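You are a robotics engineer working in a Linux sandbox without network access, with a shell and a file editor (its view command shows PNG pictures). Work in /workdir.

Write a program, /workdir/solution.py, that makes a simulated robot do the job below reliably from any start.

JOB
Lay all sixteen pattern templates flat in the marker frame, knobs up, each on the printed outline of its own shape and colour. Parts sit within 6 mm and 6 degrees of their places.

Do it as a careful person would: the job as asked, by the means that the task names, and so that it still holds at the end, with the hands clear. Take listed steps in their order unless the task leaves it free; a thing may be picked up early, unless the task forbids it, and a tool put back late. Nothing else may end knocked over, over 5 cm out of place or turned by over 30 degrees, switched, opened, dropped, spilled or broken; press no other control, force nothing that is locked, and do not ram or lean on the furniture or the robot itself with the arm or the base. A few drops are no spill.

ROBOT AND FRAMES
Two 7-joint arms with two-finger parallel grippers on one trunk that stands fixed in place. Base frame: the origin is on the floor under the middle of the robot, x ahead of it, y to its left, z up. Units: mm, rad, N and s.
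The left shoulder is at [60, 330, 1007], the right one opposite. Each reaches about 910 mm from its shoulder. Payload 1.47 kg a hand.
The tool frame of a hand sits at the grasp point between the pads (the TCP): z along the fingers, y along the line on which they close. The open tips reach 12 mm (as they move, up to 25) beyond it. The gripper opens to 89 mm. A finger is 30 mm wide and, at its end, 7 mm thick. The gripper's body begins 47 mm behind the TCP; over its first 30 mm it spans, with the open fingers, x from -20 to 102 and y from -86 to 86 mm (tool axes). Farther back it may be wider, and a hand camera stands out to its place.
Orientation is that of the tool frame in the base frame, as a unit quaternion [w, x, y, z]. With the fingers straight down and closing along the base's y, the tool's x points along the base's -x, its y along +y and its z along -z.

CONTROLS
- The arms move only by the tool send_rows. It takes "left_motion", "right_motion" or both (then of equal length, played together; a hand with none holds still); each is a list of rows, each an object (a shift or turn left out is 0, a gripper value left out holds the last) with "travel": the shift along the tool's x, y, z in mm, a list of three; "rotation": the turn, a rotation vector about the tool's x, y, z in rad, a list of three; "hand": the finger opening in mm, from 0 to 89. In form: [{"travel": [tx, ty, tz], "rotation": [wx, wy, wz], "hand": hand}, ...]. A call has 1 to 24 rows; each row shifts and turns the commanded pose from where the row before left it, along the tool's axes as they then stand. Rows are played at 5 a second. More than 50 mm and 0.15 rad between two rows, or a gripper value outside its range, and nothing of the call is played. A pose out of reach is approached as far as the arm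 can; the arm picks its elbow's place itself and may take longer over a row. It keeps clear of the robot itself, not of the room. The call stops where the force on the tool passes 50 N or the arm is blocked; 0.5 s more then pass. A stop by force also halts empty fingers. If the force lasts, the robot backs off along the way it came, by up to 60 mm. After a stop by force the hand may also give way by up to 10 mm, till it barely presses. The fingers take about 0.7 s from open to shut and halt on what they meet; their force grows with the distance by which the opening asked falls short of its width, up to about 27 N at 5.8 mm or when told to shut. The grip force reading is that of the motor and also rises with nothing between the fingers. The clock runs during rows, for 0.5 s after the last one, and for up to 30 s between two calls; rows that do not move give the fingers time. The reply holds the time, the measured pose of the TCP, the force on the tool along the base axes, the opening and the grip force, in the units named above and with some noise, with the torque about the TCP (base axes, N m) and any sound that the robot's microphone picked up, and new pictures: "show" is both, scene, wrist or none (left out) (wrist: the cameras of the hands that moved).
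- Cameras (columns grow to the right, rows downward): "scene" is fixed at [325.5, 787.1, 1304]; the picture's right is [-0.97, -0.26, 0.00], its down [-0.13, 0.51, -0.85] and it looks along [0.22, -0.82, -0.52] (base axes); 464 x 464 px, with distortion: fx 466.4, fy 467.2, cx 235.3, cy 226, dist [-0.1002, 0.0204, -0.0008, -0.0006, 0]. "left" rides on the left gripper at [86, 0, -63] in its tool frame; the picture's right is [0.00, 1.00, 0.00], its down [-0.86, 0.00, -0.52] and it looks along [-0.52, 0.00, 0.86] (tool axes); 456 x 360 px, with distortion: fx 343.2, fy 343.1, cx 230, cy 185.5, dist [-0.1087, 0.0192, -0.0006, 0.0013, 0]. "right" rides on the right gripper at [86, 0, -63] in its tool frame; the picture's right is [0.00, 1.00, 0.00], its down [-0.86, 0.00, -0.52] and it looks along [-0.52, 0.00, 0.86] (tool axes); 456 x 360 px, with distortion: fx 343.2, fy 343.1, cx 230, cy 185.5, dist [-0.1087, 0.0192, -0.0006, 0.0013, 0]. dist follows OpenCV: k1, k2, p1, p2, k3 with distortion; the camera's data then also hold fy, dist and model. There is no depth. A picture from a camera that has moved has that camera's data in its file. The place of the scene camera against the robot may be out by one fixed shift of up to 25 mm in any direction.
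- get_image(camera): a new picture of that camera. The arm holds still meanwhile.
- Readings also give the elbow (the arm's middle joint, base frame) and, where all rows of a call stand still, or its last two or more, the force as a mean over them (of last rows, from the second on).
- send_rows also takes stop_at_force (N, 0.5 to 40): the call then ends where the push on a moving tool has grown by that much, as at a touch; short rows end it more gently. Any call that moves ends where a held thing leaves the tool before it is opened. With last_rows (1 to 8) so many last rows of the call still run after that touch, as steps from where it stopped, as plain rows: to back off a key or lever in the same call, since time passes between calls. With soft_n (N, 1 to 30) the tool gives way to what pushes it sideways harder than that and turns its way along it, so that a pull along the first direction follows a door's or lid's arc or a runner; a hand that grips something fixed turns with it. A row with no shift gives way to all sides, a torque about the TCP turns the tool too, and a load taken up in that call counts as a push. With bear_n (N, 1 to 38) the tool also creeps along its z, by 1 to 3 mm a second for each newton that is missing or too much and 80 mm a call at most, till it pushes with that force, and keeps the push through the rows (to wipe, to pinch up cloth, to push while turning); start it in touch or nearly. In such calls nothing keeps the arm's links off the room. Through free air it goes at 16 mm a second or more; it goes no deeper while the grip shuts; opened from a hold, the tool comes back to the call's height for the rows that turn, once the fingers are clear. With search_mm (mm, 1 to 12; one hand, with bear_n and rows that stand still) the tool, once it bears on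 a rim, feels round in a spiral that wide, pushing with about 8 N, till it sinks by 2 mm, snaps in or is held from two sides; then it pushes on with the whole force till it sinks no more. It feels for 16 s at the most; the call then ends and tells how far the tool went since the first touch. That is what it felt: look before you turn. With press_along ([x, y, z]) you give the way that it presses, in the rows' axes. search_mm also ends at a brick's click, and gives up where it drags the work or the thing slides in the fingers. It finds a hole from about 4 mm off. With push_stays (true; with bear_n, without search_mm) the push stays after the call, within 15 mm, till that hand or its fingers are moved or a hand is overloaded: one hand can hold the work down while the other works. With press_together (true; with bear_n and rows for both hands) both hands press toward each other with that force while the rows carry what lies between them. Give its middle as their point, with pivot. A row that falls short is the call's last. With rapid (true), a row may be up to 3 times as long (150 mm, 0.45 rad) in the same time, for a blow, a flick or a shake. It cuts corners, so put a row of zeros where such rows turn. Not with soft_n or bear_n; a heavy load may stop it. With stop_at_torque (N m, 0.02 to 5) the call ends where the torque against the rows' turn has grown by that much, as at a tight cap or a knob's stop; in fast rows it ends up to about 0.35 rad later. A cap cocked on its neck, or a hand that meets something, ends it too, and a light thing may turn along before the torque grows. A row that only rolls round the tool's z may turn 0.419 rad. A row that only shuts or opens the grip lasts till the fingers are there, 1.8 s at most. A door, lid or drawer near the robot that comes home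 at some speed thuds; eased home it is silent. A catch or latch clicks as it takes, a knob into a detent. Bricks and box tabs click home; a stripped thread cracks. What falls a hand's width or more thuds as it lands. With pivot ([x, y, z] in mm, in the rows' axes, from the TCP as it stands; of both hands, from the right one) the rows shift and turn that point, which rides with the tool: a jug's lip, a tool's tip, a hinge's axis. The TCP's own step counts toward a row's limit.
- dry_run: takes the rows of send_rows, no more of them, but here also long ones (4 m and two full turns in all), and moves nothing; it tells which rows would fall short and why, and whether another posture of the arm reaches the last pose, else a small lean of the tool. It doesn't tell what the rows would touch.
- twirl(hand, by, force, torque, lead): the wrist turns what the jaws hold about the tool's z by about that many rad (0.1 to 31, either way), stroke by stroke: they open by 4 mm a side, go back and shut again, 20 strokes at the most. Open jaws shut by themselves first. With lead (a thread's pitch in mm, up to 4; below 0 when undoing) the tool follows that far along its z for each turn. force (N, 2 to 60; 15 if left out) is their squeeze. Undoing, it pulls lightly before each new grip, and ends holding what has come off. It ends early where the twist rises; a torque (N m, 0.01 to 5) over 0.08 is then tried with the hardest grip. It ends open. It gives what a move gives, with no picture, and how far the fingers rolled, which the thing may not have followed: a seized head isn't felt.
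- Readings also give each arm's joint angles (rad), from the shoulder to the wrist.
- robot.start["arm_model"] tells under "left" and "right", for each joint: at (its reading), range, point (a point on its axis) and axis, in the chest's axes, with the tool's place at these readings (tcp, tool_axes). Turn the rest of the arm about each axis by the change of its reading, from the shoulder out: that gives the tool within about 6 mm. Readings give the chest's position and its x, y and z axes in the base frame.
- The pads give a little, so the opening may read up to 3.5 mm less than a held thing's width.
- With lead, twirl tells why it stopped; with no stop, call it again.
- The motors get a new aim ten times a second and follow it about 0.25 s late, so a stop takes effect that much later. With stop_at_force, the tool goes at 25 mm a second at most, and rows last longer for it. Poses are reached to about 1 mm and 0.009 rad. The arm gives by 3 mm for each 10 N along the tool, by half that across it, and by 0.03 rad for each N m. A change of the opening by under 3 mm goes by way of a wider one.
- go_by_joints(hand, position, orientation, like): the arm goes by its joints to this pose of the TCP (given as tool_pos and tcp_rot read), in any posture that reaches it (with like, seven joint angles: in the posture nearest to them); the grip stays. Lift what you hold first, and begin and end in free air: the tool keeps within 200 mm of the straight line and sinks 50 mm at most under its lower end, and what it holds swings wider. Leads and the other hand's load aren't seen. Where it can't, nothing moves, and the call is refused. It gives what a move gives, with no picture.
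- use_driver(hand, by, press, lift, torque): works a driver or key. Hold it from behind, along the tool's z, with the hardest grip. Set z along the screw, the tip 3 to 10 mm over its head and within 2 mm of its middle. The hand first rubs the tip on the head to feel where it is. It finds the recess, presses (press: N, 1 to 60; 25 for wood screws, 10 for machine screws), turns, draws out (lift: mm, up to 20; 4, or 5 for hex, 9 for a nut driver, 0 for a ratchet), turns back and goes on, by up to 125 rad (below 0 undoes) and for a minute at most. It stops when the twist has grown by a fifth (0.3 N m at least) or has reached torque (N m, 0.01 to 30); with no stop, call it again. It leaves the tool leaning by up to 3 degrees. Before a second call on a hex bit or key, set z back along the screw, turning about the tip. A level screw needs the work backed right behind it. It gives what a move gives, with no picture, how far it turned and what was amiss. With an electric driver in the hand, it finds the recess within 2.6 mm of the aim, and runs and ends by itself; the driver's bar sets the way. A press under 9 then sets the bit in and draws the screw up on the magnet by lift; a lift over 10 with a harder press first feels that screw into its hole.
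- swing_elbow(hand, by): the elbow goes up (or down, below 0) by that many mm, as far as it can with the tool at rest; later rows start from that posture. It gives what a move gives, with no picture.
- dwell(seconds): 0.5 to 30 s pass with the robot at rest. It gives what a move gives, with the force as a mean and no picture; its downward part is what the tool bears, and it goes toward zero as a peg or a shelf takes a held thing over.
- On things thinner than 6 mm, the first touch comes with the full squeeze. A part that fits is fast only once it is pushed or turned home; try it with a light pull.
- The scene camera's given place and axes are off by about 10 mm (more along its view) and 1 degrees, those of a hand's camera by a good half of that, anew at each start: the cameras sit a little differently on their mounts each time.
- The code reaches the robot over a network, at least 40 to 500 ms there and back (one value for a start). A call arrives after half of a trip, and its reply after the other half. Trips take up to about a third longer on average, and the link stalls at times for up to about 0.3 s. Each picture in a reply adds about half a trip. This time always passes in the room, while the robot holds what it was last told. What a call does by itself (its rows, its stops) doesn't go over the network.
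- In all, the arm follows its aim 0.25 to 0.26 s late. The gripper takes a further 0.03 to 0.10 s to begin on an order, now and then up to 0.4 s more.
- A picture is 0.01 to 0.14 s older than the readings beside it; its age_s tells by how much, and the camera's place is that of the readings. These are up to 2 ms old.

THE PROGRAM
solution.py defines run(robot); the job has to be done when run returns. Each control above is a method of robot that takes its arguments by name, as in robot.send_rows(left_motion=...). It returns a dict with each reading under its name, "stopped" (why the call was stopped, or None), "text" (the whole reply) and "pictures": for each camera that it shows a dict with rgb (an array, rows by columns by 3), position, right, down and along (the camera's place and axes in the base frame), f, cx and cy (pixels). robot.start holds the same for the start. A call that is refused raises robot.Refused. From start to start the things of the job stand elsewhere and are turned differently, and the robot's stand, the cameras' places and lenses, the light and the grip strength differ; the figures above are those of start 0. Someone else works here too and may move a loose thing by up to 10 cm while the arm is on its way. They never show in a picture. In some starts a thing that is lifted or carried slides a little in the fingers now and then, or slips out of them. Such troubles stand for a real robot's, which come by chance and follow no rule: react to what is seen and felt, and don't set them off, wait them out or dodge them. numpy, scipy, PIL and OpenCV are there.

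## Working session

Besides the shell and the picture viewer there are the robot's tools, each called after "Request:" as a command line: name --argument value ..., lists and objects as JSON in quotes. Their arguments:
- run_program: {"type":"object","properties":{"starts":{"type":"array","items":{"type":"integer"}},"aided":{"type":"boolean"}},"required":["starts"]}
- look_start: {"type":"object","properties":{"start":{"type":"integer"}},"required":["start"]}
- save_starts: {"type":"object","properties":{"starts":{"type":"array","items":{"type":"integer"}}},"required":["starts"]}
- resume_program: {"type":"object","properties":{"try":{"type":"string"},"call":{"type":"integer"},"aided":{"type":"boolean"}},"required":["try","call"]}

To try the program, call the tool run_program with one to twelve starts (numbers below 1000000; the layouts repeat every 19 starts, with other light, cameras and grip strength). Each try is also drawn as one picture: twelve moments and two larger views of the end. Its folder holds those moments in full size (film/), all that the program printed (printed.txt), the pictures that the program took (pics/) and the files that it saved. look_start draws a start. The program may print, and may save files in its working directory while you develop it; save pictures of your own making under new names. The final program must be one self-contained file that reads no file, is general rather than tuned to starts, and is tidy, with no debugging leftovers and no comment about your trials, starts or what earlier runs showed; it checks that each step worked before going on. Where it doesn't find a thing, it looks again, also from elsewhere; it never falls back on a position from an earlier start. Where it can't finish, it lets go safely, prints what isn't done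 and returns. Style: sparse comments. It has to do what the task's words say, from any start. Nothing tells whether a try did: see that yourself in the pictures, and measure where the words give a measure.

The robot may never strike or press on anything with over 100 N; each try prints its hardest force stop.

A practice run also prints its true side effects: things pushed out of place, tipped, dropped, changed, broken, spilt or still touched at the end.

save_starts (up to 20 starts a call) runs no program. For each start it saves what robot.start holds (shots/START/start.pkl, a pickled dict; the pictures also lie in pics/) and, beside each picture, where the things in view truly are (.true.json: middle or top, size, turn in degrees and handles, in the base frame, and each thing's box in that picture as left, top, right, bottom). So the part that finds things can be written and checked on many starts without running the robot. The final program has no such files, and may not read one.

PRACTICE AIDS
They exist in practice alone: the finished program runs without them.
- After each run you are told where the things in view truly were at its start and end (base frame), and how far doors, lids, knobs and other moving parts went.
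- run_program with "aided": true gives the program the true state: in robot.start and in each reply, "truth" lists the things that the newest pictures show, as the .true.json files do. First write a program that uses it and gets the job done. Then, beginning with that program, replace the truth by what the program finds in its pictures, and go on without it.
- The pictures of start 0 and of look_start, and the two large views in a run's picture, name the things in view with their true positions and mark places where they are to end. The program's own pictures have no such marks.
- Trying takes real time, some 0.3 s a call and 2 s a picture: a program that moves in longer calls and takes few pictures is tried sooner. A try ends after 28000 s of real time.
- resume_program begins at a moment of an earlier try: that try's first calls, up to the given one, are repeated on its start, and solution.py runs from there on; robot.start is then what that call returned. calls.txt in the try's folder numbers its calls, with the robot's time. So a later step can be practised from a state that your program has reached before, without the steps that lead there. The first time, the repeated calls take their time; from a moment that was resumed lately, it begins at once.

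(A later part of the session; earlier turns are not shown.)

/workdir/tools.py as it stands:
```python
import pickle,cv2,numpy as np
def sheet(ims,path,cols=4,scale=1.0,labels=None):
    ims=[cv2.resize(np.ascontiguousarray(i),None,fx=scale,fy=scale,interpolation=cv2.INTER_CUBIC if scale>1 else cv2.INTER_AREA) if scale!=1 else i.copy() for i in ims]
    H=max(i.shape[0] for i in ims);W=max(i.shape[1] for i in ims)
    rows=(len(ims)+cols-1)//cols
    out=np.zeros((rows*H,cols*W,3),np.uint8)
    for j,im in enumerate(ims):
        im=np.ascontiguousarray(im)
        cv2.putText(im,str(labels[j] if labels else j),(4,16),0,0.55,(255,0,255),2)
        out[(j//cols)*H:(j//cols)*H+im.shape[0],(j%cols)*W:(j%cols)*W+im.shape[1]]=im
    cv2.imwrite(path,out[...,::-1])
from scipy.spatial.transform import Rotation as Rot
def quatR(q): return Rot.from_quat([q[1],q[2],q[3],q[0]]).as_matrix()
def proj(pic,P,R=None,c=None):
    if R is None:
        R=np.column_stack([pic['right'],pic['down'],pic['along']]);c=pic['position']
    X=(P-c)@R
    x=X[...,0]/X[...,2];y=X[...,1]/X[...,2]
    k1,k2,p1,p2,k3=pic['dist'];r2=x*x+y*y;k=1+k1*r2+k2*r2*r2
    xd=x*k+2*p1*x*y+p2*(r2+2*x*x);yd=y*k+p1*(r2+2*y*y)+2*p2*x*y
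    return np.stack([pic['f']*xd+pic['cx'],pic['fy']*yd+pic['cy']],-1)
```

Request:
run_program --starts '[9,4]'

```text
start 9: the program ran to its end; ended at 58 s after 27 calls; force stops 0; side effects: none; picture: runs/005_start9/film.png
truly, at the start (base frame, mm): marker frame middle [499.0, 18.0, 758.0], turned -89.0 degrees; orange back template middle [652.0, 479.0, 761.0], turned 153.0 degrees; orange front template middle [647.0, -393.0, 763.0], turned -80.0 degrees; orange zip facing template middle [480.0, -345.0, 763.0], turned -9.0 degrees; orange band template middle [727.0, 188.0, 751.0], turned 89.0 degrees; teal zip facing template middle [341.0, 263.0, 763.0], turned 103.0 degrees; teal back template middle [412.0, -476.0, 757.0], turned 67.0 degrees; teal front template middle [636.0, 265.0, 763.0], turned -89.0 degrees; teal flap template middle [670.0, -69.0, 763.0], turned 81.0 degrees; teal band template middle [367.0, 406.0, 763.0], turned -66.0 degrees; orange gusset template middle [466.0, 284.0, 763.0], turned -76.0 degrees; orange gusset template middle [662.0, -229.0, 763.0], turned -32.0 degrees; orange flap template middle [544.0, -473.0, 757.0], turned 67.0 degrees; teal gusset template middle [368.0, -226.0, 763.0], turned 18.0 degrees; teal gusset template middle [544.0, 452.0, 763.0], turned 14.0 degrees; orange tab template middle [557.0, 324.0, 763.0], turned -99.0 degrees
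truly, at the end (base frame, mm): marker frame middle [499.0, 18.0, 758.0], turned -89.0 degrees; orange back template middle [652.0, 479.0, 761.0], turned 153.0 degrees; orange front template middle [647.0, -393.0, 763.0], turned -80.0 degrees; orange zip facing template middle [480.0, -345.0, 763.0], turned -9.0 degrees; orange band template middle [727.0, 188.0, 751.0], turned 89.0 degrees; teal zip facing template middle [341.0, 263.0, 763.0], turned 103.0 degrees; teal back template middle [412.0, -476.0, 757.0], turned 67.0 degrees; teal front template middle [636.0, 265.0, 763.0], turned -89.0 degrees; teal flap template middle [670.0, -69.0, 763.0], turned 81.0 degrees; teal band template middle [367.0, 406.0, 763.0], turned -66.0 degrees; orange gusset template middle [466.0, 284.0, 763.0], turned -76.0 degrees; orange gusset template middle [662.0, -229.0, 763.0], turned -32.0 degrees; orange flap template middle [544.0, -473.0, 757.0], turned 67.0 degrees; teal gusset template middle [368.0, -226.0, 763.0], turned 18.0 degrees; teal gusset template middle [544.0, 452.0, 763.0], turned 14.0 degrees; orange tab template middle [557.0, 324.0, 763.0], turned -99.0 degrees
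26.6 p [606.  180.4 899.3] err [0.31 0.4  0.23] [ 0.006 -0.    -0.005] q [ 0.24  0.16 -0.02  2.27 -0.85  0.17  1.02] F [0.2, 0.1, 1.0] gap 29.8 0.0 
   like [ 0.22  0.16  0.    2.27 -0.85  0.17  1.03]
12 m t 27.8 p [605.7 180.  899.3] err [0.01 0.   0.23] [ 0.006 -0.    -0.005] q [ 0.24  0.16 -0.02  2.27 -0.85  0.17  1.02] F [-0.18, 0.1, -0.04] gap 29.8 0.1 
13 J t 30.3 p [ 449.8   60.  1020.1] err [-0.2  0.   0.1] [ 0.    -0.002  0.001] q [ 0.38 -0.02  0.23  1.9   0.    1.25  0.69] F [0.3, 0.3, 0.3] gap 29.8 0.1 
   like [ 0.61 -0.01  0.    1.9  -0.    1.25  0.69]
14 J t 33.7 p [ 429.8 -142.9  954.4] err [-0.2  -0.01  0.03] [-0.001  0.005  0.001] q [-0.15  0.07  0.01  2.47  1.36  1.51 -2.53] F [0.1, 0.2, -0.2] gap 29.6 0.2 
   like [-0.14  0.06  0.    2.47  1.36  1.5  -2.54]
15 m t 34.8 p [ 429.9 -142.9  954.4] err [-0.1  -0.01  0.03] [0.    0.006 0.001] q [-0.15  0.06  0.01  2.47  1.36  1.51 -2.53] F [-0.05, 0.0, 0.08] gap 29.6 0.1 
16 m t 37.0 p [ 450.1   60.3 1019.9] err [ 0.1  0.3 -0.1] [ 0.    -0.002  0.001] q [ 0.38 -0.01  0.22  1.9   0.    1.25  0.69] F [-0.03, -0.21, -0.22] gap 88.7 0.1 
18 m t 41.1 p [ 449.8   59.9 1019.9] err [-0.2 -0.1 -0.1] [-0.001 -0.001 -0.001] q [ 0.38 -0.01  0.22  1.9   0.    1.25 -0.88] F [-0.28, 0.07, -0.12] gap 88.7 0.0 
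20 m t 43.9 p [ 449.9   59.9 1019.9] err [-0.1 -0.1 -0.1] [-0.001 -0.001  0.002] q [ 0.38 -0.01  0.22  1.9   0.    1.25 -0.88] F [-0.2, 0.14, -0.09] gap 24.4 0.0 
22 J t 47.7 p [ 379.4 -450.  1000.1] err [-0.6  0.   0.1] [0.002 0.    0.004] q [-0.37 -0.46  0.01  2.38  0.01  1.22 -0.37] F [0.1, -0.2, 0.2] gap 29.6 0.1 
   like [-0.36 -0.46  0.    2.38  0.    1.22 -0.36]
23 m t 49.4 p [ 449.9   59.9 1019.9] err [-0.1 -0.1 -0.1] [-0.001 -0.001  0.002] q [ 0.38 -0.01  0.22  1.9   0.    1.25 -0.88] F [0.16, -0.09, -0.05] gap 0.0 20.0 
24 J t 53.1 p [659.7 180.7 879.9] err [-0.3  0.7 -0.1] [ 0.    -0.002  0.003] q [ 0.44  0.73 -0.    2.22  0.46 -1.13 -0.09] F [-0.3, 0.1, -0.5] gap 0.0 20.2 
   like [ 0.43  0.73  0.    2.22  0.46 -1.13 -0.09]
25 m t 56.7 p [722.4 180.3 880.3] err [-67.6   0.3   0.3] [ 0.    -0.004  0.003] q [ 0.41  0.82 -0.04  1.99  0.44 -1.   -0.12] F [-1.4, 0.8, -0.4] gap 0.0 19.9 stopped in row 7 (left hand): the force on the tool changed by as much as was asked; the commanded pose now lies on the row's line, as far along as the tool got
26 m t 58.0 p [660.3 180.2 880.4] err [0.3 0.2 0.4] [ 0.    -0.004  0.   ] q [ 0.44  0.73 -0.01  2.22  0.46 -1.13 -0.09] F [-0.5, -0.5, 0.3] gap 0.0 20.3

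start 4: the program ran to its end; ended at 53 s after 27 calls; force stops 0; side effects: none; picture: runs/005_start4/film.png
truly, at the start (base frame, mm): marker frame middle [615.0, -32.0, 758.0], turned -93.0 degrees; orange back template middle [632.0, 340.0, 763.0], turned 0.0 degrees; orange front template middle [644.0, -271.0, 763.0], turned -90.0 degrees; orange zip facing template middle [359.0, -122.0, 763.0], turned -61.0 degrees; orange band template middle [423.0, 145.0, 763.0], turned 177.0 degrees; teal zip facing template middle [399.0, 449.0, 758.0], turned -94.0 degrees; teal back template middle [613.0, -423.0, 763.0], turned -4.0 degrees; teal front template middle [488.0, 251.0, 763.0], turned -17.0 degrees; teal flap template middle [493.0, -362.0, 763.0], turned 38.0 degrees; teal band template middle [664.0, 201.0, 763.0], turned 128.0 degrees; orange gusset template middle [410.0, 19.0, 763.0], turned 158.0 degrees; orange gusset template middle [484.0, -259.0, 763.0], turned 0.0 degrees; orange flap template middle [486.0, -514.0, 751.0], turned 134.0 degrees; teal gusset template middle [723.0, -410.0, 751.0], turned -20.0 degrees; teal gusset template middle [570.0, 451.0, 751.0], turned 80.0 degrees; orange tab template middle [387.0, 305.0, 763.0], turned 70.0 degrees
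truly, at the end (base frame, mm): marker frame middle [615.0, -32.0, 758.0], turned -93.0 degrees; orange back template middle [632.0, 340.0, 763.0], turned 0.0 degrees; orange front template middle [644.0, -271.0, 763.0], turned -90.0 degrees; orange band template middle [423.0, 145.0, 763.0], turned 177.0 degrees; teal zip facing template middle [399.0, 449.0, 758.0], turned -94.0 degrees; teal back template middle [613.0, -423.0, 763.0], turned -4.0 degrees; teal front template middle [488.0, 251.0, 763.0], turned -17.0 degrees; teal flap template middle [493.0, -362.0, 763.0], turned 38.0 degrees; teal band template middle [664.0, 201.0, 763.0], turned 128.0 degrees; orange gusset template middle [410.0, 19.0, 763.0], turned 158.0 degrees; orange gusset template middle [484.0, -259.0, 763.0], turned 0.0 degrees; orange flap template middle [486.0, -514.0, 751.0], turned 134.0 degrees; teal gusset template middle [723.0, -410.0, 751.0], turned -20.0 degrees; teal gusset template middle [570.0, 451.0, 751.0], turned 80.0 degrees; orange tab template middle [387.0, 305.0, 763.0], turned 70.0 degrees; orange tab template middle [340.0, -248.0, 759.0], turned -100.0 degrees
605.6 180.2 898.6] err [-0.09  0.2  -0.47] [-0.001  0.005  0.002] q [ 0.24  0.16 -0.01  2.27 -0.83  0.17  1.01] F [0.6, 1.0, 0.2] gap 29.8 0.1 
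   like [ 0.22  0.16  0.    2.27 -0.85  0.17  1.03]
12 m t 25.5 p [605.7 179.9 899. ] err [ 0.01 -0.1  -0.07] [0.002 0.003 0.001] q [ 0.24  0.16 -0.02  2.27 -0.83  0.17  1.01] F [0.09, -0.06, -0.21] gap 29.8 0.0 
13 J t 27.6 p [ 449.4   59.6 1020.4] err [-0.6 -0.4  0.4] [ 0.002 -0.006  0.001] q [ 0.38 -0.02  0.22  1.91 -0.    1.25  0.7 ] F [0.3, 0.5, -0.4] gap 29.8 0.1 
   like [ 0.61 -0.01  0.    1.9  -0.    1.25  0.69]
14 J t 30.8 p [ 429.9 -142.1  954.5] err [-0.1   0.79  0.13] [-0.002 -0.002  0.002] q [-0.13  0.06 -0.01  2.47  1.36  1.5  -2.54] F [-0.2, -0.1, -0.4] gap 30.5 0.1 
   like [-0.14  0.06  0.    2.47  1.36  1.5  -2.54]
15 m t 31.9 p [ 429.9 -142.4  954.7] err [-0.1   0.49  0.33] [-0.003 -0.001  0.001] q [-0.13  0.06 -0.01  2.47  1.36  1.5  -2.54] F [-0.24, 0.21, -0.06] gap 30.5 0.1 
16 m t 33.7 p [ 450.2   59.9 1020.1] err [ 0.2 -0.1  0.1] [0.002 0.    0.003] q [ 0.38 -0.01  0.22  1.9   0.    1.25  0.7 ] F [0.3, 0.03, -0.11] gap 88.8 0.0 
18 m t 37.5 p [ 449.8   60.5 1018.8] err [-0.2  0.5 -1.2] [ 0.001 -0.001  0.002] q [ 0.38 -0.02  0.22  1.91  0.    1.25 -0.88] F [-0.08, 0.18, 0.29] gap 88.8 0.0 
20 m t 39.6 p [ 449.8   60.5 1018.8] err [-0.2  0.5 -1.2] [ 0.001 -0.001  0.002] q [ 0.38 -0.02  0.22  1.91  0.    1.25 -0.88] F [-0.09, 0.17, 0.06] gap 23.4 0.2 
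22 J t 43.0 p [ 379.9 -450.8 1000.6] err [-0.1 -0.8  0.6] [0.    0.    0.002] q [-0.37 -0.46  0.01  2.38  0.    1.22 -0.37] F [-0.4, -0.4, -0.7] gap 30.5 0.1 
   like [-0.36 -0.46  0.    2.38 -0.    1.22 -0.36]
23 m t 44.7 p [ 449.7   60.5 1018.8] err [-0.3  0.5 -1.2] [ 0.001 -0.001  0.002] q [ 0.38 -0.02  0.22  1.91  0.    1.25 -0.88] F [-0.02, -0.08, 0.32] gap 0.1 22.2 
24 J t 48.1 p [659.5 180.9 880.2] err [-0.5  0.9  0.2] [ 0.001 -0.001 -0.002] q [ 0.43  0.72 -0.    2.22  0.46 -1.13 -0.08] F [-0.2, 0.2, -0.1] gap 0.1 22.3 
   like [ 0.43  0.73  0.    2.22  0.46 -1.13 -0.09]
25 m t 51.6 p [722.6 180.8 879.5] err [-67.4   0.8  -0.5] [ 0.001 -0.001 -0.002] q [ 0.4   0.82 -0.04  1.99  0.43 -1.   -0.12] F [0.3, 0.6, 0.1] gap 0.1 22.5 stopped in row 7 (left hand): the force on the tool changed by as much as was asked; the commanded pose now lies on the row's line, as far along as the tool got
26 m t 52.7 p [661.3 176.6 883.8] err [ 1.3 -3.4  3.8] [-0.    -0.001 -0.003] q [ 0.44  0.72 -0.01  2.22  0.46 -1.12 -0.09] F [-0.3, -0.9, 0.0] gap 0.1 23.3
```

```bash
cd /workdir; python3 -c "
from tools import *
L=pickle.load(open('runs/005_start9/log.pkl','rb'))['log']
ims=[]
for i,ax in((17,0),(19,1),(21,1)):
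    r=L[i]['reply'];pic=r['pictures']['right'];rr=L[i-1]['reply']
    R=quatR(rr['left_tcp_rot']);p=np.array(rr['left_tool_pos'])
    s=2
    a,z=np.meshgrid(np.arange(-120*s,120*s)/s,np.arange(-200*s,45*s)/s)
    P=p+a[...,None]*R[:,ax]+z[...,None]*R[:,2]
    m=proj(pic,P).astype(np.float32);im=cv2.remap(pic['rgb'],m[...,0],m[...,1],cv2.INTER_CUBIC)
    im=(255*(im/255.)**0.6).astype(np.uint8)
    for k in range(-120,120,20):
        im[::4,(k+120)*s]=(255,255,0) if k else (255,0,0)
    for k in range(-200,45,20):
        im[(k+200)*s,::4]=(255,255,0) if k else (255,0,0)
    ims.append(im)
ims+= [cv2.resize(L[i]['reply']['pictures']['left']['rgb'],None,fx=1.05,fy=1.05) for i in (6,12,25)]
sheet(ims,'v/a.png',3,1)
"
```

```text
(no output)
```

View /workdir/v/a.png

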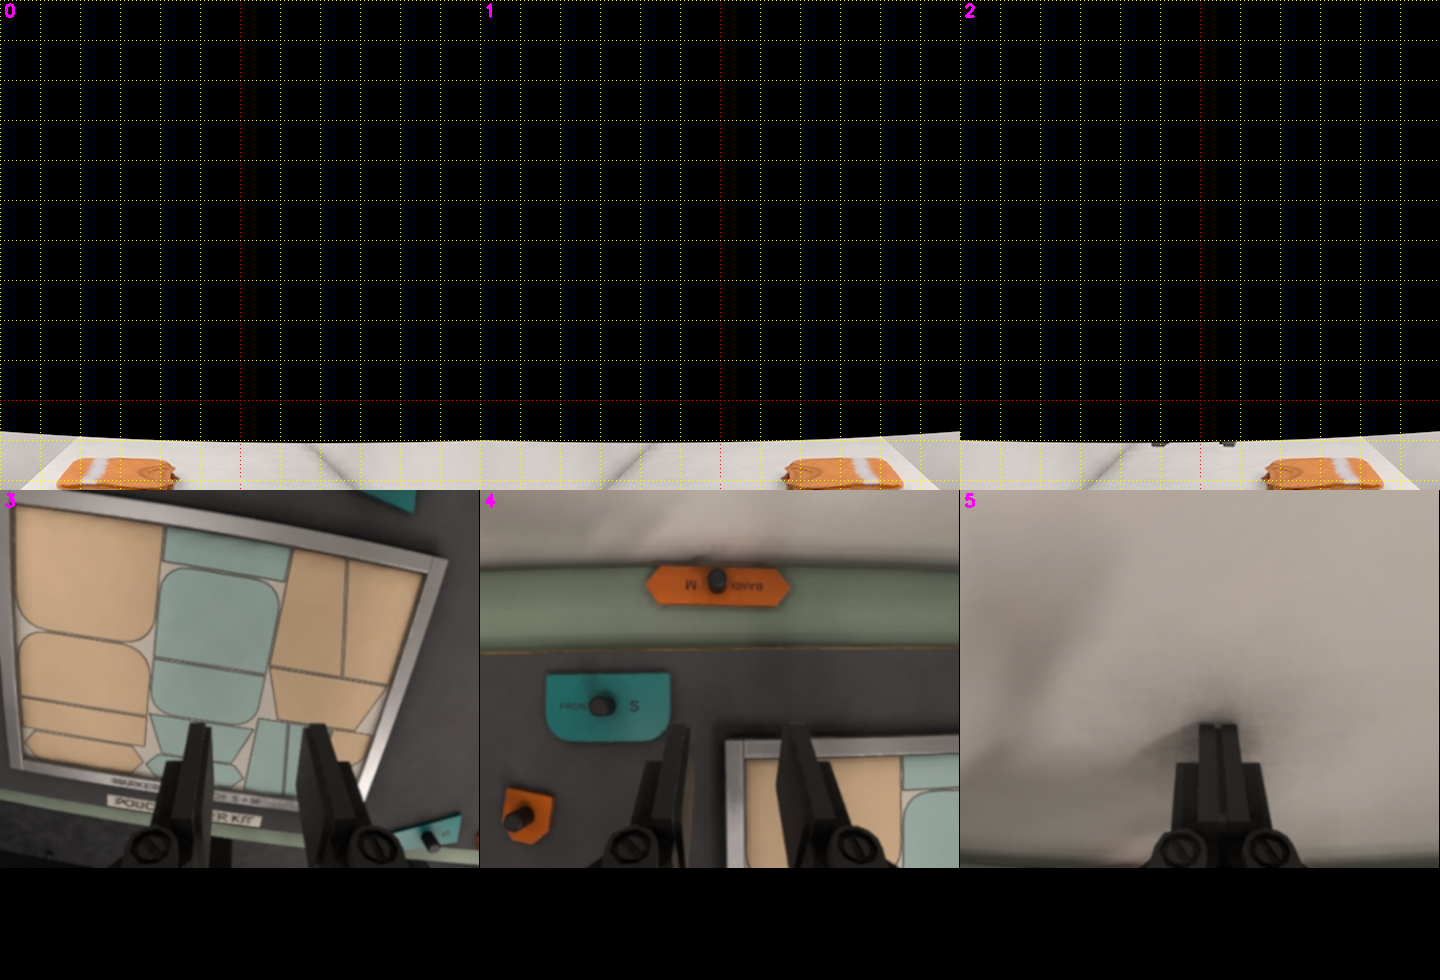

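```bash
cd /workdir; python3 -c "
from tools import *
ims=[]
for i,h,ax in((1,'left',0),(4,'left',0),(2,'right',1)):
    rr=pickle.load(open(f'shots/{i}/start.pkl','rb'));pic=rr['pictures']['scene']
    R=quatR(rr[h+'_tcp_rot']);p=np.array(rr[h+'_tool_pos'])
    print(pic['position'],p)
    s=2
    a,z=np.meshgrid(np.arange(-120*s,130*s)/s,np.arange(-300*s,45*s)/s)
    P=p+a[...,None]*R[:,ax]+z[...,None]*R[:,2]
    m=proj(pic,P).astype(np.float32);im=cv2.remap(pic['rgb'],m[...,0],m[...,1],cv2.INTER_CUBIC)
    for k in range(-120,130,20):
        im[::4,(k+120)*s]=(255,255,0) if k else (255,0,0)
    for k in range(-300,45,20):
        im[(k+300)*s,::4]=(255,255,0) if k else (255,0,0)
    ims.append(im)
sheet(ims,'v/a.png',3,1)
for i in range(19):
    rr=pickle.load(open(f'shots/{i}/start.pkl','rb'))
    s=''
    for h in('left','right'):
        p=rr['pictures'][h];R=quatR(rr[h+'_tcp_rot'])
        s+=f\" {p['f']} {p['cx']} {p['cy']} {p['dist'][0]} {np.round(R.T@(p['position']-rr[h+'_tool_pos']))} {np.round(R.T@p['along'],2)}\"
    print(i,s)
"
```

```text
[ 309.  1246.5 1162.9] [ 449.7  109.5 1002.4]
[ 450.1 1205.1 1398.8] [ 373.   119.3 1069. ]
[ 130.8 -969.5 1224. ] [ 486.7 -429.9 1042.3]
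0  343.2 230.0 185.5 -0.1087 [ 86.  -1. -63.] [-0.52  0.    0.86] 343.2 230.0 185.5 -0.1087 [ 86.  -1. -65.] [-0.52  0.    0.86]
1  343.2 230.0 185.5 -0.1087 [ 86.   0. -63.] [-0.52  0.    0.86] 343.2 230.0 185.5 -0.1087 [ 86.   0. -65.] [-0.52  0.    0.86]
2  343.2 230.0 185.5 -0.1087 [ 87.   0. -63.] [-0.52  0.    0.86] 343.2 230.0 185.5 -0.1087 [ 87.   0. -64.] [-0.52  0.    0.86]
3  343.2 230.0 185.5 -0.1087 [ 87.  -0. -63.] [-0.52 -0.    0.86] 343.2 230.0 185.5 -0.1087 [ 87.  -0. -64.] [-0.52 -0.    0.86]
4  343.2 230.0 185.5 -0.1087 [ 86.   0. -63.] [-0.52 -0.    0.86] 343.2 230.0 185.5 -0.1087 [ 86.   1. -64.] [-0.52 -0.    0.86]
5  343.2 230.0 185.5 -0.1087 [ 86.   0. -63.] [-0.52 -0.    0.86] 343.2 230.0 185.5 -0.1087 [ 87.   0. -64.] [-0.52 -0.    0.86]
6  343.2 230.0 185.5 -0.1087 [ 86.  -0. -63.] [-0.52 -0.    0.86] 343.2 230.0 185.5 -0.1087 [ 86.  -0. -64.] [-0.52 -0.    0.86]
7  343.2 230.0 185.5 -0.1087 [ 86.   0. -63.] [-0.52  0.    0.86] 343.2 230.0 185.5 -0.1087 [ 87.   0. -64.] [-0.52  0.    0.86]
8  343.2 230.0 185.5 -0.1087 [ 86.   0. -63.] [-0.52  0.    0.86] 343.2 230.0 185.5 -0.1087 [ 87.   0. -64.] [-0.52 -0.    0.86]
9  343.2 230.0 185.5 -0.1087 [ 86.   1. -63.] [-0.52  0.    0.86] 343.2 230.0 185.5 -0.1087 [ 86.   0. -64.] [-0.52  0.    0.86]
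10  343.2 230.0 185.5 -0.1087 [ 87.  -0. -63.] [-0.52  0.    0.86] 343.2 230.0 185.5 -0.1087 [ 87.  -1. -64.] [-0.52  0.    0.86]
11  343.2 230.0 185.5 -0.1087 [ 86.  -1. -63.] [-0.52  0.    0.86] 343.2 230.0 185.5 -0.1087 [ 86.  -0. -64.] [-0.52 -0.    0.86]
12  343.2 230.0 185.5 -0.1087 [ 87.   0. -63.] [-0.52 -0.    0.86] 343.2 230.0 185.5 -0.1087 [ 87.  -0. -65.] [-0.52 -0.    0.86]
13  343.2 230.0 185.5 -0.1087 [ 86.   0. -63.] [-0.52  0.    0.86] 343.2 230.0 185.5 -0.1087 [ 86.   0. -64.] [-0.52  0.    0.86]
14  343.2 230.0 185.5 -0.1087 [ 86.   1. -63.] [-0.52 -0.    0.86] 343.2 230.0 185.5 -0.1087 [ 87.   0. -64.] [-0.52  0.    0.86]
15  343.2 230.0 185.5 -0.1087 [ 86.  -0. -63.] [-0.52  0.    0.86] 343.2 230.0 185.5 -0.1087 [ 86.  -0. -64.] [-0.52  0.    0.86]
16  343.2 230.0 185.5 -0.1087 [ 87.   0. -63.] [-0.52 -0.    0.86] 343.2 230.0 185.5 -0.1087 [ 86.  -0. -64.] [-0.52 -0.    0.86]
17  343.2 230.0 185.5 -0.1087 [ 86.  -0. -63.] [-0.52 -0.    0.86] 343.2 230.0 185.5 -0.1087 [ 86.  -1. -64.] [-0.52  0.    0.86]
18  343.2 230.0 185.5 -0.1087 [ 86.   0. -63.] [-0.52 -0.    0.86] 343.2 230.0 185.5 -0.1087 [ 86.   1. -64.] [-0.52 -0.    0.86]
```

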